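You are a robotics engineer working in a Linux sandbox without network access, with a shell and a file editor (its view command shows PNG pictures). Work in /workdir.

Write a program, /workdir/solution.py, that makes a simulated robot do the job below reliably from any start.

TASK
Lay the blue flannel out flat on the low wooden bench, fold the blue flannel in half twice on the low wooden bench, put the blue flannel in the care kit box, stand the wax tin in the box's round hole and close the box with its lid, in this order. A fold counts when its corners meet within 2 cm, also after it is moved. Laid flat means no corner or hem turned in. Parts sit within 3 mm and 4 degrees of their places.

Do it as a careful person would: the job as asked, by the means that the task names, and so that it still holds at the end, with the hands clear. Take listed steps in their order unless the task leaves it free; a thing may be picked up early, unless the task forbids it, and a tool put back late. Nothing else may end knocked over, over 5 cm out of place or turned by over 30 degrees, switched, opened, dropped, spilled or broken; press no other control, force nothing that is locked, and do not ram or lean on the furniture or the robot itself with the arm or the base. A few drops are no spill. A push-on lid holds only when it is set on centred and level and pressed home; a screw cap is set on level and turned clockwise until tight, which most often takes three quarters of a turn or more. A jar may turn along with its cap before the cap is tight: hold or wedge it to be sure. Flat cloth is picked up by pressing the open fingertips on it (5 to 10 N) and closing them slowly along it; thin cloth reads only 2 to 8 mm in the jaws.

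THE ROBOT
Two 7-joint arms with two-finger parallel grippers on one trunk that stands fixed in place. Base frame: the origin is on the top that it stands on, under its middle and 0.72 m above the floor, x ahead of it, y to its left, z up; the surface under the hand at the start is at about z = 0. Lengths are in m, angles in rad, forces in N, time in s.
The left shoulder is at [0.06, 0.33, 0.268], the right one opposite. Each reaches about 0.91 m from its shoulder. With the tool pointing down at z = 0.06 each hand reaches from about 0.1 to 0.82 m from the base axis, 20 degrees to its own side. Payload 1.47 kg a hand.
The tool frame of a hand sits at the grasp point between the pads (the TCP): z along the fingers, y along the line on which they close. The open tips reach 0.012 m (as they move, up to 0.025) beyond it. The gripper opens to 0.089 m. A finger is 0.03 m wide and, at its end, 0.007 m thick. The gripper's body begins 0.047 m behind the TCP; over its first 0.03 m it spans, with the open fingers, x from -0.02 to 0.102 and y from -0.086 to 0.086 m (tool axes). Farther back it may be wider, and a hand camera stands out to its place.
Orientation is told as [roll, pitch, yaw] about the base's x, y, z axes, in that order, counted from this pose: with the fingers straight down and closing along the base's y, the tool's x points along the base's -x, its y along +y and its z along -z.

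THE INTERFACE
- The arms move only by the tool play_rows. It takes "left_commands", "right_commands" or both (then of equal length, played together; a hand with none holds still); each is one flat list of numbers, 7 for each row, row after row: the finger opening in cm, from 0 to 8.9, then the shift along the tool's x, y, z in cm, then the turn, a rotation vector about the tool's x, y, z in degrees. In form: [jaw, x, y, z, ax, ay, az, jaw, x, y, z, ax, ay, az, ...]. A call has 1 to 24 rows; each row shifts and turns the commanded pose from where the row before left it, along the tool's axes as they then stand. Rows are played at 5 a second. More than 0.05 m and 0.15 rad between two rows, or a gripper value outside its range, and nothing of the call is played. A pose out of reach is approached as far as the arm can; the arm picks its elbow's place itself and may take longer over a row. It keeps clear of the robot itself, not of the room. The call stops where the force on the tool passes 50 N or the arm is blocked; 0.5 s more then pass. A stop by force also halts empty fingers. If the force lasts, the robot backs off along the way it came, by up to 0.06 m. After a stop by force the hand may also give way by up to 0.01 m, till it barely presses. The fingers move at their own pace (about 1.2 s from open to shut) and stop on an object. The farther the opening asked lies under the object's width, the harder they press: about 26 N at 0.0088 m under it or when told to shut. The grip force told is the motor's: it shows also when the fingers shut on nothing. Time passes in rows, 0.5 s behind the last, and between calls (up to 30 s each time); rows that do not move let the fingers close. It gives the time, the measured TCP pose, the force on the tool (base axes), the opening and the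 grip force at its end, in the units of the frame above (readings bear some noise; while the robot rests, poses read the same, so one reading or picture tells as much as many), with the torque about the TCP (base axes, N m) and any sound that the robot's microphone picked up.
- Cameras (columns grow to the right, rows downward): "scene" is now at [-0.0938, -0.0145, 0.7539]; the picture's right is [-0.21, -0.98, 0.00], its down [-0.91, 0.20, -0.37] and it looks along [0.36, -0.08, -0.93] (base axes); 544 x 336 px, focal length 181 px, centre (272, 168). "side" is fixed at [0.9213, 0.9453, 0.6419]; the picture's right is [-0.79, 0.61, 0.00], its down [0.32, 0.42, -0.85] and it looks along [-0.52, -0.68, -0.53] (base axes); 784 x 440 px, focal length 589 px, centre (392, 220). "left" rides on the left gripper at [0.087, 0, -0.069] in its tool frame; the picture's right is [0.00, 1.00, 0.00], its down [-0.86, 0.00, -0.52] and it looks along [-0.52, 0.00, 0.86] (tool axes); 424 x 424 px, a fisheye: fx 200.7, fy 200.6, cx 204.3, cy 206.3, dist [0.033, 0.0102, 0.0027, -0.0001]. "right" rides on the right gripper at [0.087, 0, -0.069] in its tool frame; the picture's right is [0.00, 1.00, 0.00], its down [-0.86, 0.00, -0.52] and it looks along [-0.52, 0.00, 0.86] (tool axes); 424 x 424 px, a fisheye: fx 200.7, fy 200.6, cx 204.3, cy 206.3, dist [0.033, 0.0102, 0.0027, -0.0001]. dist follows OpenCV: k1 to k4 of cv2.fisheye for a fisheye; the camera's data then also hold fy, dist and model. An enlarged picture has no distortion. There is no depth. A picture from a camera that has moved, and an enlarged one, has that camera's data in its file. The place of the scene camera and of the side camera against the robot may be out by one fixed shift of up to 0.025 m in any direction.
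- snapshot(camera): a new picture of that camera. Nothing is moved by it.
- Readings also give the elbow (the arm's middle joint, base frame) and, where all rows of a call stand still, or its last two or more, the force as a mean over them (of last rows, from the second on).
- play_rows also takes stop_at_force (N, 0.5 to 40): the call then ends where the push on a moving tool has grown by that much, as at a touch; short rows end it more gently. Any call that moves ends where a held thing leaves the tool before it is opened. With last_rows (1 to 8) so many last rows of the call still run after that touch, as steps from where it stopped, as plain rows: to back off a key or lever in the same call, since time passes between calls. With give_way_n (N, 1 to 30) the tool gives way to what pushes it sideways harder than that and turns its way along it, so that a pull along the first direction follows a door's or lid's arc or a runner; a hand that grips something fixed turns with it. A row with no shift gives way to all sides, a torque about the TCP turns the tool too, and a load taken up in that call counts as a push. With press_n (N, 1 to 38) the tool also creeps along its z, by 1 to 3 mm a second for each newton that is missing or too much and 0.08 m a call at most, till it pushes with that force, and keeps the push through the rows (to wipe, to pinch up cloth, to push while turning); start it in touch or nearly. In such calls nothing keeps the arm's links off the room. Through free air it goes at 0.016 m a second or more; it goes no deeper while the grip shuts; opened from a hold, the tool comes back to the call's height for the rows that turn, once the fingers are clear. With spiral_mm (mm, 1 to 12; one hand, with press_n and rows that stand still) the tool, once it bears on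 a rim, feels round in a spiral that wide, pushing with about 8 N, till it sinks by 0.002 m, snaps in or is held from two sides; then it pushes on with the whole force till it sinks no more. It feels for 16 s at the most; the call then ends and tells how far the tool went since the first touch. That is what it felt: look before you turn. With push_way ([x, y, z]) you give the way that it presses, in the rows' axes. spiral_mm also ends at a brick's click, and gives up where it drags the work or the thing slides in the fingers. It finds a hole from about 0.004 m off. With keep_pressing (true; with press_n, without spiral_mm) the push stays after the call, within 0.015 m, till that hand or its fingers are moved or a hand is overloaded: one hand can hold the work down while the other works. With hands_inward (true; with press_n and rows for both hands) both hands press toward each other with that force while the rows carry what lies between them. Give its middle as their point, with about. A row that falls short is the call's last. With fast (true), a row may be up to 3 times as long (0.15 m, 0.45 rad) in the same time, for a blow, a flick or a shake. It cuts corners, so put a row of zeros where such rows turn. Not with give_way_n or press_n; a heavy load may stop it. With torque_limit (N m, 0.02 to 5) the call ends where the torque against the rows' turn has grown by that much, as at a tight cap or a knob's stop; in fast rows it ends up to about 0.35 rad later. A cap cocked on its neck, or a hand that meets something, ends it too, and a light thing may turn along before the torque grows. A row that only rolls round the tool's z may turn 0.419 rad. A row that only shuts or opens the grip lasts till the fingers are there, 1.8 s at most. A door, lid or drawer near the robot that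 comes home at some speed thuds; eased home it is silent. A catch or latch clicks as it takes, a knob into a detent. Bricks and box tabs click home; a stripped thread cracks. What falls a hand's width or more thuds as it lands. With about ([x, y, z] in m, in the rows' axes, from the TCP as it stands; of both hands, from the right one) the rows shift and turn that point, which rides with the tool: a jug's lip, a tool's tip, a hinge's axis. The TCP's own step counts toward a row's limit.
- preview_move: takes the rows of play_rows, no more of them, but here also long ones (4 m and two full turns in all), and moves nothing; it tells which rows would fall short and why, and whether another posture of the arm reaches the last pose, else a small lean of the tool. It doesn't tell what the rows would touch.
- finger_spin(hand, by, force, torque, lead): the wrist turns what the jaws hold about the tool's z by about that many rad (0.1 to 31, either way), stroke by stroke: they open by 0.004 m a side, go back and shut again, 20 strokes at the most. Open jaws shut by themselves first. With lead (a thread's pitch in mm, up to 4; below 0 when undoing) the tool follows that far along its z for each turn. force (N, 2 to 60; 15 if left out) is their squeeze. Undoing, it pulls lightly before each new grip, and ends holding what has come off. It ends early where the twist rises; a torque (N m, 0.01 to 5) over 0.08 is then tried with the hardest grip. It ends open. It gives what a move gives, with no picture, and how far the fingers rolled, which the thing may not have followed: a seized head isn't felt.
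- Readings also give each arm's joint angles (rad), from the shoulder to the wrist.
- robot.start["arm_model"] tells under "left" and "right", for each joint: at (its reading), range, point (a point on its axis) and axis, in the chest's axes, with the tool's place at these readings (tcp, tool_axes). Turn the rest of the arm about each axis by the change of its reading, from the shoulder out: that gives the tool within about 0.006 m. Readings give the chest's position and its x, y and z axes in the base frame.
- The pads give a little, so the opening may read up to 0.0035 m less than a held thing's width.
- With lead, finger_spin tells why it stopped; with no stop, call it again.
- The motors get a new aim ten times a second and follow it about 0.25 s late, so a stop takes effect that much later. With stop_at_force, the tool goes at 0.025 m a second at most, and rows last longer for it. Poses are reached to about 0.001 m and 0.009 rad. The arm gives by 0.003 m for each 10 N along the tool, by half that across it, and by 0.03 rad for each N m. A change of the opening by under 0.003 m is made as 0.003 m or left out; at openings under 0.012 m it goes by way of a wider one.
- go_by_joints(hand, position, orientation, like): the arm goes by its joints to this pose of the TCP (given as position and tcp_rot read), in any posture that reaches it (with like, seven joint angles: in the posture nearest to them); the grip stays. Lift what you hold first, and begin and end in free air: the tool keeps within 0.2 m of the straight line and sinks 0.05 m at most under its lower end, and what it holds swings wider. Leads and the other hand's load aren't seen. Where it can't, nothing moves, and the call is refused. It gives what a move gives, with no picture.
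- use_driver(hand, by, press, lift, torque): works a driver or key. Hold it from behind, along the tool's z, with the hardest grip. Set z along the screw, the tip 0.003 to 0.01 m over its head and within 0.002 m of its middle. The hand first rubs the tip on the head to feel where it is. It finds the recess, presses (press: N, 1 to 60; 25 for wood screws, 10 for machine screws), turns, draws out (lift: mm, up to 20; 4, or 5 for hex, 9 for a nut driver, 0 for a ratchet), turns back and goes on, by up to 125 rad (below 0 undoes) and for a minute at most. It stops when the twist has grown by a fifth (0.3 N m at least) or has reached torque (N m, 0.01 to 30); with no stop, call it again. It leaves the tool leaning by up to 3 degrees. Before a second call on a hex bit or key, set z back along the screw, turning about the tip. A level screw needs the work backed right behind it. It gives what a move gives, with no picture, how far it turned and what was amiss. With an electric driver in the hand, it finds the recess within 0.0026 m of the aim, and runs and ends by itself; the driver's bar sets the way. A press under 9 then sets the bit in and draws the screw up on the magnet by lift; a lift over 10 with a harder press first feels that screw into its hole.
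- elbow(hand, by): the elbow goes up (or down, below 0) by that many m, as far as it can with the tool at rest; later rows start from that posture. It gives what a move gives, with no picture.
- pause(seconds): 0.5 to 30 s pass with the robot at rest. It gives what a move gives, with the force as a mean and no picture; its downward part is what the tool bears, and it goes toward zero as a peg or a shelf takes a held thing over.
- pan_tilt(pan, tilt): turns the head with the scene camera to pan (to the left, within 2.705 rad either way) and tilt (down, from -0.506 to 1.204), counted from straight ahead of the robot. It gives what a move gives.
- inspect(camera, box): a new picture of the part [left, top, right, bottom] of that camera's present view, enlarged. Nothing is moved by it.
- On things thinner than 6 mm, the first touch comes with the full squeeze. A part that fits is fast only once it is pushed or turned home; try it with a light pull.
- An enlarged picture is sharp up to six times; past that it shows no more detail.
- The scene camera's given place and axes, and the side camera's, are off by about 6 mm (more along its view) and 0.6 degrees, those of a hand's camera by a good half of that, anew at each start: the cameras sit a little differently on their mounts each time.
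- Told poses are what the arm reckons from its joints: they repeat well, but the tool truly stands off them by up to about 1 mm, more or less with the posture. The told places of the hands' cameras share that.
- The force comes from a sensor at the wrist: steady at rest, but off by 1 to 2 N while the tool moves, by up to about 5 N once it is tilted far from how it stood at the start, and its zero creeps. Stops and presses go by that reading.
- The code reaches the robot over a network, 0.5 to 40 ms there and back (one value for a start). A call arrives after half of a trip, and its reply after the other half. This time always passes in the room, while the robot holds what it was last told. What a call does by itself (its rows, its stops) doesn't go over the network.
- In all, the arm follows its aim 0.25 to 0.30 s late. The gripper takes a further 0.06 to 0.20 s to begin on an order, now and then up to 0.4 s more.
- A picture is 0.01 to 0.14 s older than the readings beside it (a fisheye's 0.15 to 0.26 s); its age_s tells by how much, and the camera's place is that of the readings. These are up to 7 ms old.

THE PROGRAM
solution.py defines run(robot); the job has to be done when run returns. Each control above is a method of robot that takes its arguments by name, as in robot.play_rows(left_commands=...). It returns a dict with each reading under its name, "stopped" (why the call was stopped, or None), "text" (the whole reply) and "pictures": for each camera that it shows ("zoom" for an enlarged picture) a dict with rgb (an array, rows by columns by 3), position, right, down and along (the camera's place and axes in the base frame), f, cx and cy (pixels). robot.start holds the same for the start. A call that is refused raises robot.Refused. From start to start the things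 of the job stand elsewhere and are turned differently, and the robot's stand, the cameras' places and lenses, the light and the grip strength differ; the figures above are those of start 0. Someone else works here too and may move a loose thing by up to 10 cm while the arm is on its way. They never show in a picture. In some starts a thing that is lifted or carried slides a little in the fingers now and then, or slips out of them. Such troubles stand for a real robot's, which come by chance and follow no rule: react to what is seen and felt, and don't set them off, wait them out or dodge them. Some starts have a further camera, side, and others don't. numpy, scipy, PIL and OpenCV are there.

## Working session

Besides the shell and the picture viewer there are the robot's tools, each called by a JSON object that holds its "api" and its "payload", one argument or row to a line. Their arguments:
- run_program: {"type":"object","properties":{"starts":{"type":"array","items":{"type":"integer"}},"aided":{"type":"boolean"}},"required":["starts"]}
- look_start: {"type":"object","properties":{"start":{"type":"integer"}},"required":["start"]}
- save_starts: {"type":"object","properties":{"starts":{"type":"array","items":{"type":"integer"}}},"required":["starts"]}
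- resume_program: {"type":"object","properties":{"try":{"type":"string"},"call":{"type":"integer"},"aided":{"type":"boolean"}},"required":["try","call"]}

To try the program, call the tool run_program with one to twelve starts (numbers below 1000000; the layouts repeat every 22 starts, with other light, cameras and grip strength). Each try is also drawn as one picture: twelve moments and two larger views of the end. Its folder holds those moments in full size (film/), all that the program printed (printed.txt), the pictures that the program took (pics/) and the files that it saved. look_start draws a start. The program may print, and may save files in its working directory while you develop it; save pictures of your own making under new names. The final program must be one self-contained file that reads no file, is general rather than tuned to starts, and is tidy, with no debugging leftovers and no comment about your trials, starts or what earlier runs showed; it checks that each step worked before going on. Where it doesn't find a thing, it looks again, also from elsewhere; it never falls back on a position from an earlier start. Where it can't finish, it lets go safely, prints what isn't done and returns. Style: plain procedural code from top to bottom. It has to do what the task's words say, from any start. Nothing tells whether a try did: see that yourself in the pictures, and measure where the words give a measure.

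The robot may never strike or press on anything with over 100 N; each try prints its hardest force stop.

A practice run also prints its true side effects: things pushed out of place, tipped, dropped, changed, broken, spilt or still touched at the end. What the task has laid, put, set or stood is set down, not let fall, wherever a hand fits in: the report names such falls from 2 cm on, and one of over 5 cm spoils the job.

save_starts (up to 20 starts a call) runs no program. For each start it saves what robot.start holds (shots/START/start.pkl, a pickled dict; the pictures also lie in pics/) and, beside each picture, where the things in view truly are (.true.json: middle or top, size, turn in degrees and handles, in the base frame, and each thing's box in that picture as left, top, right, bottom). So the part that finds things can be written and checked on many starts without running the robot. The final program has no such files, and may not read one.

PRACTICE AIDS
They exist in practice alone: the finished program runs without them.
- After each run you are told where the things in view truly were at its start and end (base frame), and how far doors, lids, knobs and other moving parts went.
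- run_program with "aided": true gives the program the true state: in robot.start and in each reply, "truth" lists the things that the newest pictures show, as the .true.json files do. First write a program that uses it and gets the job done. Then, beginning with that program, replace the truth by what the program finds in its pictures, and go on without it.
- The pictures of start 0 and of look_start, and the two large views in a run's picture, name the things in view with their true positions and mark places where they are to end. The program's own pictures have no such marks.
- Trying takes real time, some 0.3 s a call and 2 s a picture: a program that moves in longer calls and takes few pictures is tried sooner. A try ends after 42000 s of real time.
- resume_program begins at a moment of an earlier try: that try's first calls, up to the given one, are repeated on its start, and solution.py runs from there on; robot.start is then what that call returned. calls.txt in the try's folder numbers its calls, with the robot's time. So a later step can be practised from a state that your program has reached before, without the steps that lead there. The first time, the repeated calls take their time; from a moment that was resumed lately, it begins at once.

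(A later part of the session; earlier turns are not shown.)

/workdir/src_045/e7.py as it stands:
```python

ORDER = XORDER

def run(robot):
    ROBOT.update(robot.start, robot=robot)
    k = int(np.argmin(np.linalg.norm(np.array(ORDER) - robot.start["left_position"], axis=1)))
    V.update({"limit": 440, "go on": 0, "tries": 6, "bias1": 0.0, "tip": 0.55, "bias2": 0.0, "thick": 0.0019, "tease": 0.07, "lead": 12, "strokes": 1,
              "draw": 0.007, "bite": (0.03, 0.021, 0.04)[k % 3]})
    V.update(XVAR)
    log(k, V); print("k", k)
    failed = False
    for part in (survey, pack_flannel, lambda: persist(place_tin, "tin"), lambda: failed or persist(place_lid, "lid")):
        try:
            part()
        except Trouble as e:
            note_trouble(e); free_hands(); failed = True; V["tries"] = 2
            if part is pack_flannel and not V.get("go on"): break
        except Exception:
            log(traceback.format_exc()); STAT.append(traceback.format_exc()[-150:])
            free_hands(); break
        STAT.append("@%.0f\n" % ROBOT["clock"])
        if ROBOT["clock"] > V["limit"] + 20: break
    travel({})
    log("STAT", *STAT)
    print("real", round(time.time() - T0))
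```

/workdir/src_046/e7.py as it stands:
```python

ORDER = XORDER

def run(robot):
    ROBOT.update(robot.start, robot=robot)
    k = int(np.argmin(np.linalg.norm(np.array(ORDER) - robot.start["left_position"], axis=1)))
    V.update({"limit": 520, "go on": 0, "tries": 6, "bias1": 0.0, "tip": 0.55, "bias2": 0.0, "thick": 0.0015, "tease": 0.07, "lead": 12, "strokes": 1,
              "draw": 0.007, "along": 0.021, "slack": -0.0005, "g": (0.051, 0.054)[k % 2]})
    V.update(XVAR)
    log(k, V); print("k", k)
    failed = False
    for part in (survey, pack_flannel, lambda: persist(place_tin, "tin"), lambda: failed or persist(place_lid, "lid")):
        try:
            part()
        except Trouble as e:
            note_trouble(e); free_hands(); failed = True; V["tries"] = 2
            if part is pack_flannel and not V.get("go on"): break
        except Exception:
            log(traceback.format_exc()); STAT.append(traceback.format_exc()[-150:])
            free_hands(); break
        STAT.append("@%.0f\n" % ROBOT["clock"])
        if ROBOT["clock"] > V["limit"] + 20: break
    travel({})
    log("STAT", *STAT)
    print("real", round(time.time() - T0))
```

```bash
cd /workdir && ls && wc -l src/*.py && cat build.py && cat src/e7.py
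```

```text
build.py
bz.py
cfeat.py
cfit.py
corners028.pkl
cornerset.py
cornv.py
cpair.py
cs.py
curl.py
cview.py
cz.py
dev.py
dog.py
ed.py
f1data.py
f2acc.py
f2cent.py
f2data.py
f2err.py
flatf.py
folderr.py
foldf.py
g1.py
g2.py
g3.py
gath.py
geo.py
gripv.py
heapv.py
inhand.py
j.py
lab.sh
lay.py
lidh.py
m.py
mkresume.py
mock.py
ov.py
pairf.py
phase.py
pics
pr.py
raw.py
runs
second.py
seq.py
shear.py
shearq.py
shots
sides.py
solution.py
src
src_027
src_028
src_029
src_032
src_033
src_037
src_038
src_039
src_040
src_043
src_044
src_045
src_046
src_048
src_053
src_056
st.sh
start0
strokez.py
t_fold.py
takev.py
teasev.py
ten.py
tentd.py
tinf.py
tinh.py
tinv.py
tipd.py
tipe.py
tipf.py
tipg.py
tools_ov.py
topq.py
tops.py
topv.py
v
zoomg.py
    90 src/base.py
   695 src/clothact.py
   197 src/clothvis.py
   152 src/devlog.py
    45 src/e1.py
    30 src/e2.py
   108 src/e3.py
    20 src/e4.py
   155 src/e5.py
    92 src/e6.py
    24 src/e7.py
    85 src/e8.py
    99 src/e9.py
   134 src/find.py
    24 src/head.py
    28 src/l1.py
    44 src/l2.py
    34 src/l3.py
    86 src/l4.py
    73 src/l5.py
    56 src/l6.py
    16 src/l7.py
   311 src/motion.py
   150 src/plan.py
   213 src/rigid.py
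   178 src/rigidact.py
    10 src/state.py
   125 src/vis.py
  3274 total
import sys,pickle,ast
main=sys.argv[1]; starts=[int(a) for a in sys.argv[2:]]
import os
parts=['head','devlog','vis','clothvis','motion','rigid','plan','find','clothact','rigidact']+(['state'] if main[0]=='l' else [])+[main]
s='\n'.join(open(f'/workdir/src/{p}.py').read() for p in parts)
s=s.replace('XORDER',str([pickle.load(open(f'/workdir/shots/{i}/start.pkl','rb'))['left_position'] for i in starts]))
s=s.replace('XVAR',os.environ.get('VAR','{}'))
ast.parse(s); open('/workdir/solution.py','w').write(s)


def run(robot):
    ROBOT.update(robot.start, robot=robot)
    k = int(round(1e4 * sum(robot.start["left_position"] + robot.start["right_position"])))
    V.update({"limit": 290, "more": 55, "go on": 0, "tries": 10, "thick": 0.0015, "tease": 0.07, "lead": 12, "draw": 0.007, "along": 0.021,
              "in": 0.010, "roll": 0.15, "low": 0.0125, "tip": 0.55, "spy": 1, "drag": (0, 0, 0.006)[k % 3]})
    V.update(XVAR)
    log(k, V); STAT.append("\n variant %d" % (k % 3))
    failed = False
    for part in (survey, pack_flannel, lambda: persist(place_tin, "tin"), lambda: failed or persist(place_lid, "lid")):
        try:
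            part()
        except Trouble as e:
            note_trouble(e); free_hands(); failed = True; V["tries"] = 2
            if part is pack_flannel and not V.get("go on"): break
        except Exception:
            log(traceback.format_exc()); STAT.append(traceback.format_exc()[-150:])
            free_hands(); break
        STAT.append("@%.0f\n" % ROBOT["clock"])
        if ROBOT["clock"] > V["limit"] + 20: break
    travel({})
    log("STAT", *STAT)
    print("real", round(time.time() - T0))
```

```bash
cd /workdir && cat src/clothact.py | head -520
```

```text
# ---------------------------------------------------------------- gripping the flannel

def come_down(grips):
    """From above onto the flannel, ready to stop at anything hard."""
    must(move({hand: changed(grip, z=0.05) for hand, grip in grips.items()}, jaw_step=0.02))
    if move(grips, step=0.01, stop_at_force=12):
        must(move(grips, step=0.005, stop_at_force=12))


def wait_for_grip(hands):
    for _ in range(2):
        if min(ROBOT[hand + "_grasp_force"] for hand in hands) < 15:
            call("pause", seconds=0.6)
    note_bite(hands)


def shut(hand, p):
    must(move({hand: changed(p, jaw=0)}, rest=2))
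    wait_for_grip([hand])


def squeeze(tracks, press):
    """Presses the open fingertips on the cloth and shuts them along it."""
    if play({hand: track[:1] * 2 + track for hand, track in tracks.items()}, press_n=press):
        play({hand: [changed(measured(hand), jaw=min(p[6], width(hand))) for p in track] for hand, track in tracks.items()}, press_n=press)
    wait_for_grip(tracks)


def with_opening(p, jaw):
    """The pose with another opening and the fingertips as high as before: wide open, the fingers reach less far."""
    return np.r_[p[:3] + tool_axes(p)[:, 2] * np.interp(jaw, (0.04, 0.06, 0.075, OPEN), (0, 0.004, 0.008, 0.013)), p[3:6], jaw]


def levelled(grips):
    """Presses the open fingertips on the cloth; returns the grips rolled so that both fingers of each hand bear alike."""
    come_down({hand: with_opening(grip, grip[6]) for hand, grip in grips.items()})
    free = {hand: np.array(ROBOT[hand + "_torque"]) for hand in grips}
    for _ in range(2):
        play({hand: [with_opening(grip, grip[6])] * 4 for hand, grip in grips.items()}, press_n=7)
        twist = {hand: (ROBOT[hand + "_torque"] - free[hand])[:2] @ heading(grip[3]) for hand, grip in grips.items()}
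        log("twist", twist)
        grips = {hand: tipped(grip, -left_of(heading(grip[3])), 0.04 * twist[hand]) for hand, grip in grips.items()}
    return grips


def shutting(grip):
    return [with_opening(grip, jaw) for jaw in (*np.linspace(grip[6], 0.013, 4), 0)]


def gather(grips, press=7):
    """Pushes the flannel up into a ridge between the fingertips."""
    squeeze({hand: shutting(grip) for hand, grip in levelled(grips).items()}, press)


def skim(grips, most):
    """Gathers the top of the flannel alone, with no more push than it takes. A hand that gets too little tries again a
    little farther in, one that gets too much tries clear of the ridge that it has made."""
    for thickest in (most, most, most, 0.012):
        STAT.append("skim")
        gather(grips, 4.5)
        ways = {hand: left_of(heading(grip[3])) for hand, grip in grips.items()}
        grips = {hand: changed(grip, xy=grip[:2] + ways[hand] * np.copysign(0.023 if width(hand) > most else 0.005, ways[hand] @ (AT["flannel"] - grip[:2])))
                 for hand, grip in grips.items() if not 0.00195 < width(hand) < thickest}
        if not grips:
            return
        let_go(grips, 0.035)
    raise Trouble("the fingers caught nothing")


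def scoop(hand, grip, inward):
    """One finger pushes the edge of the layers up against the other, which holds them down and gives way a little, so that
    the top layer doesn't bunch."""
    jaws = np.r_[np.arange(grip[6], 0.0125, -0.005), 0, 0]
    shares = np.minimum((grip[6] - jaws) / (grip[6] - 0.007), 1)
    come_down({hand: grip})
    squeeze({hand: [changed(grip, xy=grip[:2] + inward * share * ((grip[6] - 0.007) / 2 + V["draw"]), jaw=jaw) for jaw, share in zip(jaws, shares)]}, 8)


def let_go(hands, opening=0.04, press=3):
    """Opens the fingers while they press, which flattens what they held, and draws the hands up."""
    jaws = [0, 0, 0, *np.linspace(0.0133, opening, round(opening / 0.013))]
    play({hand: [with_opening(measured(hand), jaw) for jaw in jaws] for hand in hands}, press_n=press)
    up = {hand: [changed(measured(hand), z=0.035, jaw=opening), leaned(hand, changed(measured(hand), z=0.1, jaw=opening, toward=(0, 0)))] for hand in hands}
    if move(up, step=[0.015, 0.04]):
        must(move(up, step=[0.015, 0.04]))


def free_hands():
    """Sets down whatever the hands hold, opens them and raises them, away from the other arm's shoulder."""
    for hand in sorted(HANDS, key=lambda hand: np.linalg.norm(measured(hand)[:2] - SHOULDER[other(hand)])):
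        if holds(hand) and not holds(other(hand)):
            move({hand: changed(measured(hand), z=0.007)}, step=0.02, stop_at_force=5)
        if JAW[hand] == 0:
            move({hand: changed(measured(hand), jaw=width(hand) + 0.025)}, rest=2)
        p = measured(hand)
        out = p[:2] - SHOULDER[other(hand)]
        if p[2] < 0.09 or np.linalg.norm(out) < 0.22:
            clear = changed(p, xy=p[:2] + unit(out) * max(0.26 - np.linalg.norm(out), 0), z=max(p[2], 0.12), toward=(0, 0))
            move({hand: leaned(hand, clear)}, step=0.02, stop_at_force=20)


# ---------------------------------------------------------------- laying the flannel flat
# A corner has its point, its two hems, and a side: which of them leads to the corner that the other hand takes.

def carried(p, pivot, to, turn):
    """A pose after the flannel has been turned about the pivot and brought with it to another place."""
    return np.r_[to + spun(p[:2] - pivot, turn), p[2], p[3] + turn, spun(p[4:6], turn), p[6]]


def carried_corner(corner, to):
    """A gripped corner as it lies when the hand has gone on to another pose."""
    grip, turn = corner["grip"], to[3] - corner["grip"][3]
    return dict(corner, grip=to, point=to[:2] + spun(corner["point"] - grip[:2], turn), hems=spun(corner["hems"], turn))


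def with_grip(corner, misses):
    """The corner with a grip across a hem, short of the tip, the outer finger just off the cloth and the inner one clear of
    folds. After a miss it is the other hem, after more the bite is wider."""
    side, wider = corner["side"], 0.01 * min(misses // 2, 2)
    side ^= int(corner["runs"][1 - side] < min(40, corner["runs"][side])) ^ misses % 2
    hem = corner["hems"][side]
    return dict(corner, grip=pose(corner["point"] + V["along"] * hem + (0.015 + wider / 2) * left_of(hem) * (1 - 2 * side), 0.007, angle_of(hem), 0.04 + wider))


def dragged(hand, corner, anchor):
    """The hand's pose when it has dragged a gripped corner away from the anchor."""
    end = drag_end(hand, anchor, corner["grip"][:2])
    return pose(end, 0.02, corner["grip"][3] + wrap(angle_of(anchor - end) - angle_of(corner["hems"].sum(0))), 0)


def spread_plan(corners, first, held):
    """The paths of both hands till the flannel lies at the work place, or None. The first hand brings its corner to held
    before the other takes its own."""
    trailing = 1 - 2 * corners["right"]["side"]
    centre, along = work_place(trailing)
    back = trailing * left_of(along)
    line = centre - back * (SIDE / 2 - 0.012)
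    taken = {**corners, first: carried_corner(corners[first], held)}
    across = unit(taken["left"]["grip"][:2] - taken["right"]["grip"][:2])
    half, paths = (SIDE - sum((corner["grip"][:2] - corner["point"]) @ corner["hems"][corner["side"]] for corner in taken.values())) / 2, {}
    for hand, sign in zip(HANDS, (1, -1)):
        grip, hem = taken[hand]["grip"], taken[hand]["hems"][taken[hand]["side"]]
        yaw = grip[3] + wrap(angle_of(-sign * across) - angle_of(hem)) + wrap(angle_of(along) - angle_of(across))
        taking = [corners[hand]["grip"], held, held] if hand == first else [changed(grip, z=ABSENT), changed(grip, z=0.1), grip]
        paths[hand] = taking + [changed(grip, xy=grip[:2] - 0.008 * sign * across, z=0.12, jaw=0),
                                pose(line + 0.36 * back + (half - 0.024) * sign * along, 0.275, yaw, 0), pose(line + half * sign * along, 0.01, yaw, 0)]
    paths = best_turns(paths)
    return paths and {"paths": paths, "centre": centre, "along": along, "back": back, "line": line,
                      "halves": half + np.array([-0.029, -0.02, -0.013, -0.008, -0.004, -0.001, 0.002, 0.0045, 0.007])}


def tease(corners):
    """Presses shut fingertips on the very tips of corners and draws them out of the heap, clear of its pleats."""
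    paths = {}
    for hand, corner in corners.items():
        out, straighter = -unit(corner["hems"].sum(0)), int(np.argmax(corner["runs"]))
        way = spun(-corner["hems"][straighter], 0.8 - 1.6 * straighter)
        choices = [free_stretch(hand, corner["point"] - 0.005 * out, spun(way, turn), V["tease"] - 0.02 * abs(turn), -5, 0.015) for turn in (0, 0.4, -0.4, 0.8, -0.8, 1.2, -1.2)]
        paths[hand] = max(choices, key=lambda path: np.linalg.norm(path[2] - path[1]) if path else -1)
        STAT.append("tease %s%s(%d,%d):%.0f" % (hand[0], corner_name(corner["point"]), *corner["runs"], 1000 * np.linalg.norm(paths[hand][2] - paths[hand][1]) if paths[hand] else -1))
    if len(paths) > 1 and all(paths.values()):
        before, after = (np.linalg.norm((paths["left"][k] - paths["right"][k])[:2]) for k in (1, 2))
        share = np.clip((0.272 - before) / max(after - before, 0.001), 0.4, 1)
        STAT.append("share%.2f" % share)
        paths = {hand: [*path[:2], path[1] + share * (path[2] - path[1])] for hand, path in paths.items()}
    if not stroke(paths, 5) and len(paths) > 1:
        STAT.append("singly")
        for hand, path in paths.items():
            stroke({hand: path}, 5)


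def take_corner(hand, corner, misses):
    """Tells whether the fingers got a sound bite. They don't shut on more than one layer: that would tangle the flannel."""
    grip = corner["grip"]
    travel({hand: changed(grip, z=0.1)})
    come_down({hand: grip})
    play({hand: [grip] * 4}, press_n=7)
    STAT.append("(%d,%d)z%.1f" % (*corner["runs"], 1000 * measured(hand)[2]))
    if measured(hand)[2] > V["thick"] + 0.0005 * misses:
        must(move({hand: leaned(hand, changed(grip, z=0.1, toward=(0, 0)))}))
        tease({hand: corner})
        return False
    squeeze({hand: list(np.linspace(changed(grip, z=measured(hand)[2]), changed(grip, z=measured(hand)[2], jaw=0), 5))}, 7)
    if 0.0017 < width(hand) < 0.012:
        return True
    let_go([hand], grip[6])
    return False


def first_corner(view, misses):
    """Chooses two neighbouring corners. Returns the hand that takes the surer one, the corners, the plan, and whether the
    second has to be looked for again once the first has been pulled."""
    found, outline = corners_around("left", view["outline"])
    lid_gaps = point_gaps(outline, footprint("lid"))
    under_lid = lid_gaps.min() < 0.012
    for doubt, a, b in neighbours(found, outline)[:8]:
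        for corners in sorted(({"left": a, "right": b}, {"left": b, "right": a}), key=lambda c: -pair_room(c["left"]["point"], c["right"]["point"])):
            corners = {hand: with_grip(corner, misses) for hand, corner in corners.items()}
            room = {hand: min(finger_room(corner["grip"]) - 0.002, reach_room(hand, corner["point"], 0.04) + 0.02) for hand, corner in corners.items()}
            first = min(HANDS, key=lambda hand: corners[hand]["doubt"] + 100 * (room[hand] < 0) + 3.5 * (hand == "right")
                        + 8 * (under_lid and np.linalg.norm(corners[hand]["point"] - outline[lid_gaps.argmin()]) < 0.12))
            if room[first] < 0 or corners[first]["doubt"] > 4.5:
                continue
            grip, away = corners[first]["grip"], corners[first]["grip"][:2] - corners[other(first)]["grip"][:2]
            if not under_lid and room[other(first)] > 0 and doubt < 6.5 and pair_room(corners["left"]["point"], corners["right"]["point"]) > -0.06:
                for pull in np.maximum(np.array([0.14, 0.18, 0.21, 0.24]) - np.linalg.norm(away), 0):
                    held = changed(grip, xy=grip[:2] + unit(away) * pull, z=0.012, jaw=0)
                    plan = finger_room(held) > 0 and spread_plan(corners, first, held)
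                    if plan:
                        note_pair(corners, first, held)
                        return first, corners, plan, pull > 0.045
            tail = lid_gaps.argmin() if under_lid else np.linalg.norm(outline - grip[:2], axis=1).argmax()
            held = dragged(first, corners[first], outline[tail])
            moved = carried_corner(corners[first], held)
            hem = unit(moved["hems"].sum(0) + moved["hems"][moved["side"]])
            corners[other(first)] = with_grip({"point": moved["point"] + 0.28 * hem, "hems": np.array([-hem, -hem]), "runs": (0, 0), "side": 1 - moved["side"]}, 0)
            plan = spread_plan(corners, first, held)
            log("pair", doubt, first, corners, held, bool(plan))
            if plan:
                note_pair(corners, first, held)
                return first, corners, plan, True
    raise Trouble("no corner can be taken")


def second_corner(first, corner, near, misses):
    """Looks with the free hand for the neighbour of the corner that the first hand holds."""
    hand, choices = other(first), []
    for found, side in product(corners_around(hand, rectangle(near, 0, (0.21, 0.21)))[0], (0, 1)):
        chord = corner["point"] - found["point"]
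        misfit = max(np.linalg.norm(chord) - 0.305, 0) * 200 + max(0.23 - np.linalg.norm(chord), 0) * 20 + 2.5 * (1 - found["hems"][side] @ unit(chord))
        choices.append((found["doubt"] + misfit + 10 * min(np.linalg.norm(found["point"] - near), 0.1) + (side == corner["side"]), dict(found, side=side)))
    for (doubt, found), more in product(sorted(choices, key=lambda choice: choice[0]), (0, 1)):
        if doubt < 8 and np.linalg.norm(corner["point"] - found["point"]) > 0.12:
            corners = {first: dict(corner, side=1 - found["side"]), hand: with_grip(found, misses + more)}
            plan = finger_room(corners[hand]["grip"]) > 0.002 and reach_room(hand, found["point"], 0.04) > -0.02 and spread_plan(corners, first, corner["grip"])
            log("second", doubt, corners[hand], bool(plan))
            if plan:
                note_pair(corners, first, corner["grip"])
                return corners, plan
    raise Trouble("no second corner can be taken")


def trail(hand, end):
    """Lays what hangs from one hand out in a line, from above the anchor to the end."""
    must(move({hand: [leaned(hand, changed(end, xy=hanging_anchor(hand), z=0.3)), end]}, step=0.035))
    AT["flannel"] = (hanging_anchor(hand) + end[:2]) / 2


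def hanging_anchor(hand):
    return work_place(-1)[0] + np.array([0.04, -0.17] if hand == "left" else [0.0, 0.19])


def pull_taut(plan):
    """Moves the raised hands apart till the hem between them pulls; returns half their distance."""
    tops, along = {hand: path[4] for hand, path in plan["paths"].items()}, plan["along"]
    middle, pulls = (tops["left"][:2] + tops["right"][:2]) / 2, []
    for half in plan["halves"]:
        must(move({hand: leaned(hand, changed(tops[hand], xy=middle + sign * along * half)) for hand, sign in zip(HANDS, (1, -1))}))
        pulls.append((np.array(ROBOT["right_wrist_force"]) - ROBOT["left_wrist_force"])[:2] @ along / 2)
< truncated lines 261-277 >
    let_go(HANDS)
    AT["flannel"], AT["hem"], AT["creases"] = plan["centre"], -back, plan.get("creases", [])


def spread(view, misses, teased):
    """Takes the flannel by two neighbouring corners and lays it out; tells what came of it. Where one slips, the other is kept."""
    first, corners, plan, look_again = first_corner(view, misses)
    pleated = {hand: corner for hand, corner in corners.items() if "doubt" in corner and min(corner["runs"]) < (52, 32, 0)[min(teased, 2)]}
    if pleated and view["area"] < 0.9 * SIDE**2:
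        tease(pleated)
        return "teased"
    path = plan["paths"][first]
    corner, near = dict(corners[first], grip=path[0]), corners[other(first)]["point"]
    if not take_corner(first, corner, misses):
        return "missed"
    misses = 0
    must(move({first: [changed(p, z=0.012 + 0.018 * look_again, jaw=0) for p in path[:2]] + [path[1]]}, step=0.025))
    for _ in range(4):
        if look_again:
            corners, plan = second_corner(first, carried_corner(corner, measured(first)), near, misses)
        hand, look_again, corner = other(first), True, dict(corner, side=corners[first]["side"])
        corners = {first: corner, hand: dict(corners[hand], grip=plan["paths"][hand][2])}
        near = corners[hand]["point"]
        if not take_corner(hand, corners[hand], misses):
            misses += 1
            continue
        try:
            lay_out(plan)
            return "spread"
        except Trouble:
            STAT.append("slip")
            if holds("left") == holds("right"):
                raise
        first = "left" if holds("left") else "right"
        corner = corners[first]
        move({other(first): leaned(other(first), changed(measured(other(first)), z=max(measured(other(first))[2], 0.12), jaw=0.04))})
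        travel({})
        end = dragged(first, carried_corner(corner, measured(first)), hanging_anchor(first))
        end[3] = within_turn(first, end[:2], end[3])
        trail(first, end)
        near = end[:2] + 0.26 * unit(hanging_anchor(first) - end[:2])
    raise Trouble("the flannel would not spread")


def peel_plan(view, out):
    """Two places on the flannel along the side that faces out, and the hands' paths from there to the work place; or None."""
    spots, reach = view["points"][cv2.distanceTransform(view["mask"], cv2.DIST_L2, 3) > 24][::3, :2], view["outline"] @ out
    bared = 2 * np.clip(np.ptp(reach) - 0.15, 0, 0.014) * (len(AT.get("creases", [])) == 1)
    spots = spots[spots @ out < reach.max() - 0.024 - bared]
    if not len(spots):
        return None
    ends = np.array([spots[(spots @ (out + 0.7 * sign * left_of(out))).argmax()] for sign in (1, -1)])
    ends = max(ends, ends[::-1], key=lambda ends: pair_room(*ends))
    across, half = unit(ends[0] - ends[1]), np.linalg.norm(ends[0] - ends[1]) / 2
    if not 0.04 < half < 0.135:
        return None
    trailing = -np.sign(left_of(across) @ out)
    centre, along = work_place(trailing)
    back, turn = trailing * left_of(along), wrap(angle_of(along) - angle_of(across))
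    line, lean = centre - back * (SIDE / 2 - 0.03), np.clip(10 * (0.075 - half), 0, 0.25)
    for askew in sorted(product((0, 1.1, -1.1), repeat=2), key=np.linalg.norm):
        paths = {}
        for hand, end, sign, by in zip(HANDS, ends, (1, -1), askew):
            yaw = angle_of(-sign * across) + by
            grip = leaned(hand, pose(end, 0.005, yaw, 0.035, -lean * heading(yaw)))
            top, down = (leaned(hand, pose(line + behind * back + half * sign * along, z, yaw + turn, 0, -lean * heading(yaw + turn)))
                         for behind, z in ((0.36, 0.34), (0, 0.01)))
            paths[hand] = [changed(grip, z=0.1), grip, grip, leaned(hand, changed(grip, z=0.16, jaw=0)), top, down]
        paths = all(finger_room(path[1]) > 0.002 and reach_room(hand, path[1][:2], 0.04) > 0 for hand, path in paths.items()) and best_turns(paths)
        if paths:
            STAT.append("askew%.1f/%.1f" % askew)
            return {"paths": paths, "centre": centre, "along": along, "back": back, "line": line, "halves": np.arange(half - 0.002, 0.137, 0.006),
                    "creases": [spun(way, turn) for way in AT.get("creases", []) if way @ out > -0.7], "descent": ((0.24, 0.27), (0.01, 0.04), (-0.008, 0.025), (0, 0.007))}
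    return None


def peel(view):
    """Lifts the flannel by two places of its top layer, so that its folds fall open, and lays it out. It is taken at the
    side opposite its last crease, else at its longest. Tells whether the hands had room to."""
    sides = np.roll(frame_of(view), -1, 0) - frame_of(view)
    outs = np.array([-left_of(unit(side)) for side in sides])
    for k in np.argsort(outs @ (AT["creases"][-1] + AT["creases"][0] / 2) if AT.get("creases") else -np.linalg.norm(sides, axis=1)):
        plan = peel_plan(view, outs[k])
        if plan:
            STAT.append("peel%.0f/%.0f" % (np.degrees(angle_of(outs[k])), 2000 * plan["halves"][0] + 4))
            travel({hand: path[0] for hand, path in plan["paths"].items()})
            skim({hand: path[1] for hand, path in plan["paths"].items()}, 0.0052 if len(AT.get("creases", [])) == 2 else 0.0033)
            lay_out(plan)
            return True
    return False


def drag_out(view):
    """Lifts the flannel with the left hand, wherever there is room to take it, and lays it down in a line."""
    depth = cv2.distanceTransform(view["mask"], cv2.DIST_L2, 3)
    spots = view["points"][depth > min(28, 0.7 * depth.max())][::7, :2]
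    gaps = np.array([point_gaps(spots, thing) for thing in things()])
    gaps[0] = np.abs(gaps[0] + WALL / 2)
    room = np.minimum(gaps.min(0) - 0.035, 0.75 - np.linalg.norm(spots - SHOULDER["left"], axis=1))
    free_corner = view["centre"] - 0.04 * sum(AT.pop("creases", []))
    spot = spots[(np.linalg.norm(spots - view["centre"], axis=1) + 5 * (spots - view["centre"]) @ (free_corner - view["centre"]) + 10 * np.minimum(room, 0)).argmax()]
    grip = best_turn("left", leaned("left", pose(spot, 0.01, angle_of(np.subtract(*frame_of(view)[:2])), 0.035)))
    travel({"left": changed(grip, z=0.1)})
    skim({"left": grip}, 0.0033)
    must(move({"left": leaned("left", changed(grip, z=0.2, jaw=0))}, step=0.03))
    anchor = hanging_anchor("left")
    end = drag_end("left", anchor, anchor)
    yaw = within_turn("left", end, grip[3])
    must(move({"left": leaned("left", pose((anchor + end) / 2, 0.41, yaw, 0))}, rest=4))
    trail("left", pose(end, 0.008, yaw, 0))
    let_go(["left"])


def stroke(paths, press):
    """Glides shut fingertips over the flannel, which lays over what stands up, then presses and draws them on. Tells
    whether they had room to."""
    paths = all(paths.values()) and (best_turns(paths) if len(paths) > 1 else {hand: best_turn(hand, path) for hand, path in paths.items()})
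    if not paths:
        return False
    travel({hand: leaned(hand, changed(path[0], z=0.08)) for hand, path in paths.items()})
    come_down({hand: path[0] for hand, path in paths.items()})
    must(move({hand: path[1] for hand, path in paths.items()}, step=0.008))
    rows = max(7, int(np.linalg.norm([path[2] - path[1] for path in paths.values()], axis=1).max() / 0.007))
    play({hand: [path[1]] * 3 + list(np.linspace(path[1], path[2], rows)) for hand, path in paths.items()}, press_n=press)
    must(move({hand: [changed(measured(hand), z=0.04), leaned(hand, changed(measured(hand), z=0.1, jaw=0.04))] for hand in paths}))
    return True


def free_stretch(hand, start, way, length, lead=0, height=0.007):
    """Where a stroke comes down to a height, lead millimetres along its way, and the ends of as much of it as there is
    room for; or None."""
    stops = [leaned(hand, pose(start + 0.001 * k * way, 0.005, angle_of(way) + np.pi / 2, 0)) for k in range(min(lead, 0), round(1000 * length) + 1)]
    stops = stops[:np.cumprod([finger_room(p) > 0.002 and reach_room(hand, p[:2], 0.06) > 0 for p in stops]).sum()]
    return stops and [changed(stops[:max(lead, 0) + 1][-1], z=height), stops[:max(-lead, 0) + 1][-1], stops[-1]]


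def smooth(view, done):
    """Strokes the two corners of a hem outward; done holds the ways that the stroked hems faced. First comes the hem that
    the hands held, which stands up in a ridge and is pushed over inward before it is drawn out, then the shortest hem,
    then the opposite one."""
    corners, kind = corners_of(view), len(done) % 3
    lengths, outward = side_lengths(corners), np.array([-left_of(unit(side)) for side in np.roll(corners, -1, 0) - corners])
    for k in np.argsort(lengths if kind == 1 else outward @ (done[-1] if kind else -AT.get("hem", outward[0]))):
        ends, paths = max(corners[[[k, (k + 1) % 4], [(k + 1) % 4, k]]], key=lambda ends: pair_room(*ends)), {}
        for hand, (end, far) in zip(HANDS, (ends, ends[::-1])):
            diagonal, apart = unit(end - corners.mean(0)), unit(end - far)
            if kind:
                paths[hand] = free_stretch(hand, end - 0.012 * diagonal, unit(diagonal + 0.75 * apart), 0.028 + 0.6 * (SIDE - lengths[k]), -30)
            else:
                paths[hand] = free_stretch(hand, end - 0.016 * apart - 0.001 * (V["lead"] + 3) * outward[k], unit(outward[k] + 0.2 * apart),
                                           0.001 * V["lead"] + 0.012 + SIDE - min(lengths[k - 1], lengths[k - 3]), V["lead"], 0.017)
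        if stroke(paths, 4):
            STAT.append("hem%d %.0f " % (kind, 1000 * lengths[k]) + "/".join("%s%s:%.0f" % (h[0], corner_name(e), 1000 * np.linalg.norm(paths[h][2][:2] - paths[h][1][:2])) for h, e in zip(HANDS, ends)))
            return done.append(outward[k])
    raise Trouble("no hem can be stroked")


def skew(view):
    """By how much the diagonal from the first corner is longer than the other."""
    corners = corners_of(view)
    return np.linalg.norm(corners[0] - corners[2]) - np.linalg.norm(corners[1] - corners[3])


def diagonal_turn(view):
    """The direction of the diagonal from the first corner as a doubled angle, so that the other diagonal has the opposite one."""
    corners = corners_of(view)
    return heading(2 * angle_of(corners[0] - corners[2]))


def square_up(view, excess):
    """Stretches the diagonal that is too short: cloth gives on the bias, and the corners of a skewed square don't meet in a fold."""
    corners, k, pull = corners_of(view), int(excess > 0), abs(excess) / 3.1 + 0.0035
    for inset in (0.045, 0.065, 0.085):
        for ends in sorted(corners[[[k, k + 2], [k + 2, k]]], key=lambda ends: -pair_room(*ends)):
            ways = [unit(end - corners.mean(0)) for end in ends]
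            if stroke({hand: free_stretch(hand, end - inset * way, way, pull) for hand, end, way in zip(HANDS, ends, ways)}, 5):
                STAT.append("diag %s%s in%.0f pull%.1f" % (corner_name(ends[0]), corner_name(ends[1]), 1000 * inset, 1000 * pull))
                return
    raise Trouble("the flannel can't be pulled square")


# ---------------------------------------------------------------- folding the flannel

def tipped(p, way, angle):
    """The pose with the wrist tipped along way about the fingertips."""
    return pose_of(p[:3], Rot.from_rotvec(np.r_[left_of(way) * angle, 0]).as_matrix() @ tool_axes(p), p[3], p[6])


def leave_crease(hands, way, ahead, rise, opening):
    """Opens the fingers backward and draws the hands away forward, so that the crease lies down."""
    paths = {}
    for hand in hands:
        p = changed(measured(hand), jaw=0.016)
        closing = tool_axes(p)[:, 1]
        p[:3] -= 0.004 * closing * np.sign(closing[:2] @ way)
        away = changed(p, xy=p[:2] + ahead * way, z=p[2] + rise, jaw=opening)
        paths[hand] = [p, away, leaned(hand, changed(away, z=0.1, toward=(0, 0)))]
    must(move({hand: path[0] for hand, path in paths.items()}, rest=2))
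    must(move({hand: path[1:] for hand, path in paths.items()}, step=[0.008, 0.03]))


def fold_plan(grips, low, tip, outlook):
    """The hands' paths for a fold: they take the flannel on the line of the fold, lift it till both halves hang, and lay
    them down together, tipped forward. The half that faces along the way comes to lie underneath."""
    hang = (SIDE - grips["left"][6]) / 2
    landing = ((hang + 0.08, hang + 0.029, 0), (hang - 0.01, hang - 0.015, 0.3 * tip), (0.02 + 0.5 * low, low + 0.011, tip), (0.5 * low - 0.005, low, tip))
    middle, way, turn = landing_place(grips, landing, outlook)
    pivot, crease, paths = (grips["left"][:2] + grips["right"][:2]) / 2, middle + crease_ahead(grips) * way, {}
    share = next((share for share in (1, 0.8, 0.6, 0.4, 0.2) if all(
        within_reach(hand, tipped(carried(grip, pivot, crease + 0.035 * way, turn), way, share * tip)) for hand, grip in grips.items())), 0)
    STAT.append("way%.0f turn%.0f tip%.2f" % (np.degrees(angle_of(way)), np.degrees(turn), share * tip))
    for hand, grip in grips.items():
        down = [tipped(changed(carried(grip, pivot, crease - behind * way, turn), z=z, jaw=0), way, share * angle) for behind, z, angle in landing]
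        top = changed(grip, z=down[0][2], jaw=0)
        paths[hand] = np.array([grip, top, carried(top, pivot, (pivot + crease - landing[0][0] * way) / 2, turn / 2)] + down)
    paths = best_turns(paths)
    if paths is None:
        raise Trouble("the hands have no room to fold")
    log("fold paths", paths, way_gap(paths["left"], paths["right"]))
    return {"paths": paths, "pivot": pivot, "middle": middle, "way": way, "turn": turn}


def fold(plan, take, creases):
    """creases: the ways that the creases face which the flannel has already."""
    paths = plan["paths"]
    travel({hand: changed(path[0], z=0.1) for hand, path in paths.items()})
    take({hand: path[0] for hand, path in paths.items()})
    for hand, path in paths.items():
        inward = unit(plan["pivot"] - path[0, :2])
        path[:, :2] += spun(inward * ((measured(hand) - path[0])[:2] @ inward - 0.0005), path[:, 3] - path[0, 3])
    spy("fold pinched", np.r_[plan["pivot"], 0.02], 0.17)
    AT["flannel"], AT["creases"] = plan["middle"], [spun(known, plan["turn"]) for known in creases] + [plan["way"]]
    must(move({hand: path[1:4] for hand, path in paths.items()}, step=0.025, rest=2))
    note_bite(paths)
    if creases: note_profile("fold top", np.mean([path[3][:3] for path in paths.values()], 0) - [0, 0, 0.06])
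    must(move({hand: path[4:] for hand, path in paths.items()}, step=0.02))
    if creases: note_along("landed", plan["way"], True)
    if creases and V["rub"]:
        down = {hand: changed(path[-1], z=0.0075) for hand, path in paths.items()}
        play({hand: [p] * 4 for hand, p in down.items()}, press_n=V["rub n"])
        note_along("pressed", plan["way"]); show("pressed")
        down = {hand: measured(hand) for hand in HANDS}
        play({hand: list(np.linspace(p, changed(p, xy=p[:2] + V["rub"] * plan["way"]), 7)) for hand, p in down.items()}, press_n=V["rub n"])
```

```bash
cd /workdir && sed -n 256,280p src/clothact.py; echo ......; sed -n 518,700p src/clothact.py
```

```text
    tops, along = {hand: path[4] for hand, path in plan["paths"].items()}, plan["along"]
    middle, pulls = (tops["left"][:2] + tops["right"][:2]) / 2, []
    for half in plan["halves"]:
        must(move({hand: leaned(hand, changed(tops[hand], xy=middle + sign * along * half)) for hand, sign in zip(HANDS, (1, -1))}))
        pulls.append((np.array(ROBOT["right_wrist_force"]) - ROBOT["left_wrist_force"])[:2] @ along / 2)
        if pulls[-1] > min(pulls[0], 0.3) + 0.6:
            break
    log("span", 2 * half, np.round(pulls, 2))
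    STAT.append("span%.0f" % (2000 * half))
    return half - 0.002 * (pulls[-1] > 2)


def lay_out(plan):
    """Lifts the flannel by the two corners held and lays it down, its lower hem grazing the bench so that it trails."""
    paths, along, back = plan["paths"], plan["along"], plan["back"]
    must(move({hand: path[3] for hand, path in paths.items()}, step=0.025))
    if not all(map(holds, HANDS)):
        raise Trouble("a corner slipped out of the fingers")
    half = pull_taut(plan)
    spy("taut", np.r_[plan["line"] + 0.3 * back, 0.15], 0.32)
    must(move({hand: [leaned(hand, changed(paths[hand][5], xy=plan["line"] + back * behind + sign * along * half, z=z))
                      for behind, z in plan.get("descent", ((0.22, 0.237), (0.03, 0.022), (0, 0.007)))] for hand, sign in zip(HANDS, (1, -1))}, step=0.03))
    let_go(HANDS)
    AT["flannel"], AT["hem"], AT["creases"] = plan["centre"], -back, plan.get("creases", [])

......
        note_along("pressed", plan["way"]); show("pressed")
        down = {hand: measured(hand) for hand in HANDS}
        play({hand: list(np.linspace(p, changed(p, xy=p[:2] + V["rub"] * plan["way"]), 7)) for hand, p in down.items()}, press_n=V["rub n"])
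        note_along("rubbed", plan["way"]); show("rubbed")
    low = paths["left"][-1, 2]
    leave_crease(HANDS, plan["way"], 0.031 + 0.5 * low, 0.017 - low, 0.036)
    if creases: note_along("left", plan["way"])


def take_single(grips):
    gather(grips)
    note_gather(grips)
    if not all(0.0015 < width(hand) < 0.006 and measured(hand)[2] < 0.0032 for hand in HANDS):
        let_go(HANDS, grips["left"][6], 7)
        raise Trouble("the fingers got a poor bite")


def take_double(grips, hem_hand):
    """Gathers both layers. At the hems the lower one would stay behind, so the hand is rolled outward there till the edges
    of its fingertips bear on the very edge of both."""
    crease_hand, inward = other(hem_hand), heading(grips[hem_hand][3])
    for least in (0.0033, 0.0033, 0.0026):
        level = levelled({**grips, hem_hand: changed(grips[hem_hand], xy=grips[hem_hand][:2] - V["drag"] * inward, z=0.008, toward=(0, 0))})
        start, holding = (changed(level[hand], z=measured(hand)[2]) for hand in (hem_hand, crease_hand))
        slid = changed(start, xy=grips[hem_hand][:2])
        if V["drag"]:
            play({hem_hand: [start] * 2 + list(np.linspace(start, slid, 6)), crease_hand: [holding] * 8}, press_n=3)
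        rolled = changed(tipped(slid, -inward, V["roll"]), z=slid[2] + 0.015 * V["roll"] - 0.001)
        play({hem_hand: list(np.linspace(slid, rolled, 4)), crease_hand: [holding] * 4}, press_n=3)
        rolled, holding = changed(rolled, z=measured(hem_hand)[2] + 0.001), changed(holding, z=measured(crease_hand)[2] + 0.001)
        squeeze({hem_hand: shutting(rolled), crease_hand: shutting(holding)}, 8)
        note_gather(grips, hem_hand)
        if least < width(hem_hand) < 0.009 and 0.0018 < width(crease_hand) < 0.009:
            return
        let_go(HANDS, 0.045, 7)
    raise Trouble("the fingers got a poor bite")


def fold_first(view):
    """What a side lacks in length is curled up at the hem that the hands held, so its true middle lies toward that hem."""
    corners, held = corners_of(view), AT.get("hem", np.zeros(2))
    sides = (np.roll(corners, -1, 0) - corners) / side_lengths(corners)[:, None]
    curled = np.clip(SIDE + 0.0015 - side_lengths(corners), 0, 0.01) * (sides @ held)
    mids = (corners + np.roll(corners, -1, 0) + curled[:, None] * sides) / 2 - 0.001 * held
    k = max(range(4), key=lambda k: pair_room(mids[k], mids[k - 2]))
    along, grips = unit(mids[k] - mids[k - 2]), {}
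    for hand, mid, sign in zip(HANDS, (mids[k], mids[k - 2]), (1, -1)):
        choices = [pose(mid - sign * inset * along, 0.007, angle_of(along), 0.045) for inset in (0.012, 0.02, 0.028, 0.036)]
        grips[hand] = max(choices, key=lambda grip: min(finger_room(grip), 0.006))
    plan = fold_plan(grips, 0.0095, 0.35, lambda middle, way, turn: before_second(middle, way) - 0.015 * (spun(way, -turn) @ held > 0.5))
    if spun(plan["way"], -plan["turn"]) @ held > 0.5: STAT.append("UNDER")
    fold(plan, take_single, [])


def edge_toward(view, out):
    """The middle of the side of the flannel that faces about this way, on its very edge, and the side's normal."""
    corners = corners_of(view)
    sides = np.roll(corners, -1, 0) - corners
    k = cross(out, sides / side_lengths(corners)[:, None]).argmax()
    mid, out = corners[k] + sides[k] / 2, -left_of(unit(sides[k]))
    d = view["outline"] - mid
    near = (np.abs(cross(out, d)) < 0.02) & (np.abs(d @ out) < 0.04)
    return mid + out * np.median(d[near] @ out), out


def fold_second(view):
    crease, hem = (edge_toward(view, sign * AT["creases"][0])[0] for sign in (1, -1))
    middle, across = (crease + hem) / 2, unit(hem - crease)
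    hem_hand = "left" if second_room(middle, across) > second_room(middle, -across) else "right"
    STAT.append("hem %s" % hem_hand[0]); V["hem hand"] = hem_hand
    grips = {hem_hand: pose(hem - (V["in"] + V["drag"]) * across, 0.012, angle_of(-across), 0.045, V["roll"] * across),
             other(hem_hand): pose(crease + 0.017 * across, 0.012, angle_of(across), 0.045, -0.25 * across)}
    plan = fold_plan(grips, V["low"], V["tip"], lambda middle, way, turn: before_box(middle, way))
    fold(plan, lambda grips: take_double(grips, hem_hand), AT["creases"][:1])


def dress(view):
    """Strokes the top corner of the folded flannel outward, which lays it down if it stands up."""
    corners, boxed = corners_of(view), lies_in_box(view)
    corner = corners[(corners @ sum(AT["creases"])).argmin()]
    out = unit(corner - corners.mean(0))
    path = [leaned("left", pose(corner + ahead * out, FLOOR * boxed + z, angle_of(out) + np.pi / 2, 0))
            for ahead, z in ((-0.05, 0.012), (-0.03, 0.0075), (-0.015, 0.006), (-0.006, 0.0055), (0.002, 0.0055))]
    path = [p for p in path if (inside(felt_outline(), rectangle(p, p[3], (0.03, 0.016))) if boxed else finger_room(p)) > 0.001]
    if len(path) > 1:
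        path = best_turn("left", path)
        travel({"left": changed(path[0], z=0.08)})
        come_down({"left": path[0]})
        STAT.append("dress%d %s" % (len(path), "stop" if move({"left": path[1:]}, step=0.005, rest=2, stop_at_force=4) else ""))
        show("dressed", "left"); STAT.append("F%.1f" % ROBOT["left_wrist_force"][2])
        must(move({"left": [changed(measured("left"), z=0.04), leaned("left", changed(measured("left"), z=0.1, jaw=0.04))]}))


def into_box(view):
    """Takes the folded flannel by its last crease and draws it low over the box's near wall onto the felt."""
    crease, out = edge_toward(view, AT["creases"][1])
    aside = -np.sign(left_of(out) @ AT["creases"][0]) * 0.015
    point, (felt, forward) = crease + aside * left_of(out), way_into_box()
    grip = pose(point - 0.011 * out, 0.01, angle_of(out) + np.pi / 2, 0.042, 0.07 * out)
    held = changed(grip, xy=point - (0.02 + V["draw"]) * out, z=0.04, jaw=0, toward=(0, 0))
    yaw = grip[3] + wrap(angle_of(forward) - angle_of(out))
    over = [leaned("left", pose(felt + aside * left_of(forward) + ahead * forward, z, yaw, 0))
            for ahead, z in ((-0.17, 0.035), (-0.135, 0.07), (-0.07, 0.07), (0.01, 0.05), (0.055, 0.016))]
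    path = best_turn("left", [grip, held] + over)
    travel({"left": changed(path[0], z=0.1)})
    scoop("left", path[0], -out)
    must(move({"left": path[1]}, step=0.015, rest=2))
    note_bite(["left"])
    spy("scoop lifted", np.r_[point - 0.04 * out, 0.02], 0.12)
    if not holds("left"):
        raise Trouble("the fingers caught nothing")
    AT["flannel"], AT["creases"] = felt, [spun(way, yaw - grip[3]) for way in AT["creases"]]
    must(move({"left": path[2:]}, step=0.02))
    note_bite(["left"])
    spy("box landed", np.r_[felt, 0.03], 0.16)
    leave_crease(["left"], forward, 0.02, 0.025, 0.026)


def felt_outline():
    return rectangle(way_into_box()[0], AT["box"][2], (0.2, 0.2))


def lies_in_box(view):
    return inside(felt_outline(), view["outline"]) > -0.003


def pack_flannel():
    """Looks at the flannel and does the next thing that it needs, till it lies in the box, folded twice."""
    folds, expected, failures, spreads, misses, teased, stroked, pulls, grain, upset, dressed = -1, -1, 0, 0, 0, 0, [], 0, np.zeros(2), False, False
    while ROBOT["clock"] < V["limit"] + V["more"] * (expected == 2) * (not dressed):
        try:
            if upset:
                free_hands()
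                find_things(sweep(0))
            view, upset = see_flannel((0.39, 0.39, 0.33, 0.26)[expected + 1]), False
            shown = folds_shown(view)
            cloth_stat(shown, view)
            if expected == 2 and len(AT.get("creases", [])) == 2: stack_stat()
            if shown is None or shown > expected or (shown == 0 and not stroked) or (shown == folds and failures > 3):
                shown = -1
            if view["area"] > 0.7 * SIDE**2:
                AT["creases"] = []
            failures *= shown == folds
            folds, expected = shown, shown + 1
            grain = grain * bool(stroked) + skew(view) * diagonal_turn(view) * (pulls == 0)
            excess = skew(view) + 0.003 * np.sign(grain @ diagonal_turn(view))
            if folds == 0 and abs(excess) > 0.003 + 0.001 * pulls and pulls < 3:
                pulls, expected = pulls + 1, 0
                square_up(view, excess)
            elif folds == 0:
                fold_first(view)
            elif folds == 1:
                stroked, pulls, dressed = [], 0, False
                fold_second(view)
            elif folds == 2:
                expected, dressed = 2, not dressed
                if dressed:
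                    dress(view)
                    continue
                locate("box")
                if lies_in_box(view):
                    return
                into_box(view)
            elif view["area"] > (0.95 if stroked else 0.8) * SIDE**2 and squarely(view) and len(stroked) < 4 and failures < 2:
                smooth(view, stroked)
            elif AT.get("creases") or failures > 1 or misses + teased > 4 or spreads > 3 or point_gaps(view["outline"], footprint("box")).min() < -0.02:
                spreads, misses, teased, stroked, pulls, failures = 0, 0, 0, [], 0, 0
                if not peel(view):
                    STAT.append("drag out")
                    drag_out(view)
            else:
                spreads, stroked, pulls = spreads + 1, [], 0
                outcome, failures = spread(view, misses, teased), 0
                spreads, misses, teased = (spreads, 0, 0) if outcome == "spread" else (spreads - 1, misses + (outcome == "missed"), teased + 1)
        except Trouble as trouble:
            note_trouble(trouble)
            failures, upset = failures + 1, True
    raise Trouble("the flannel would not lie as it should")
```

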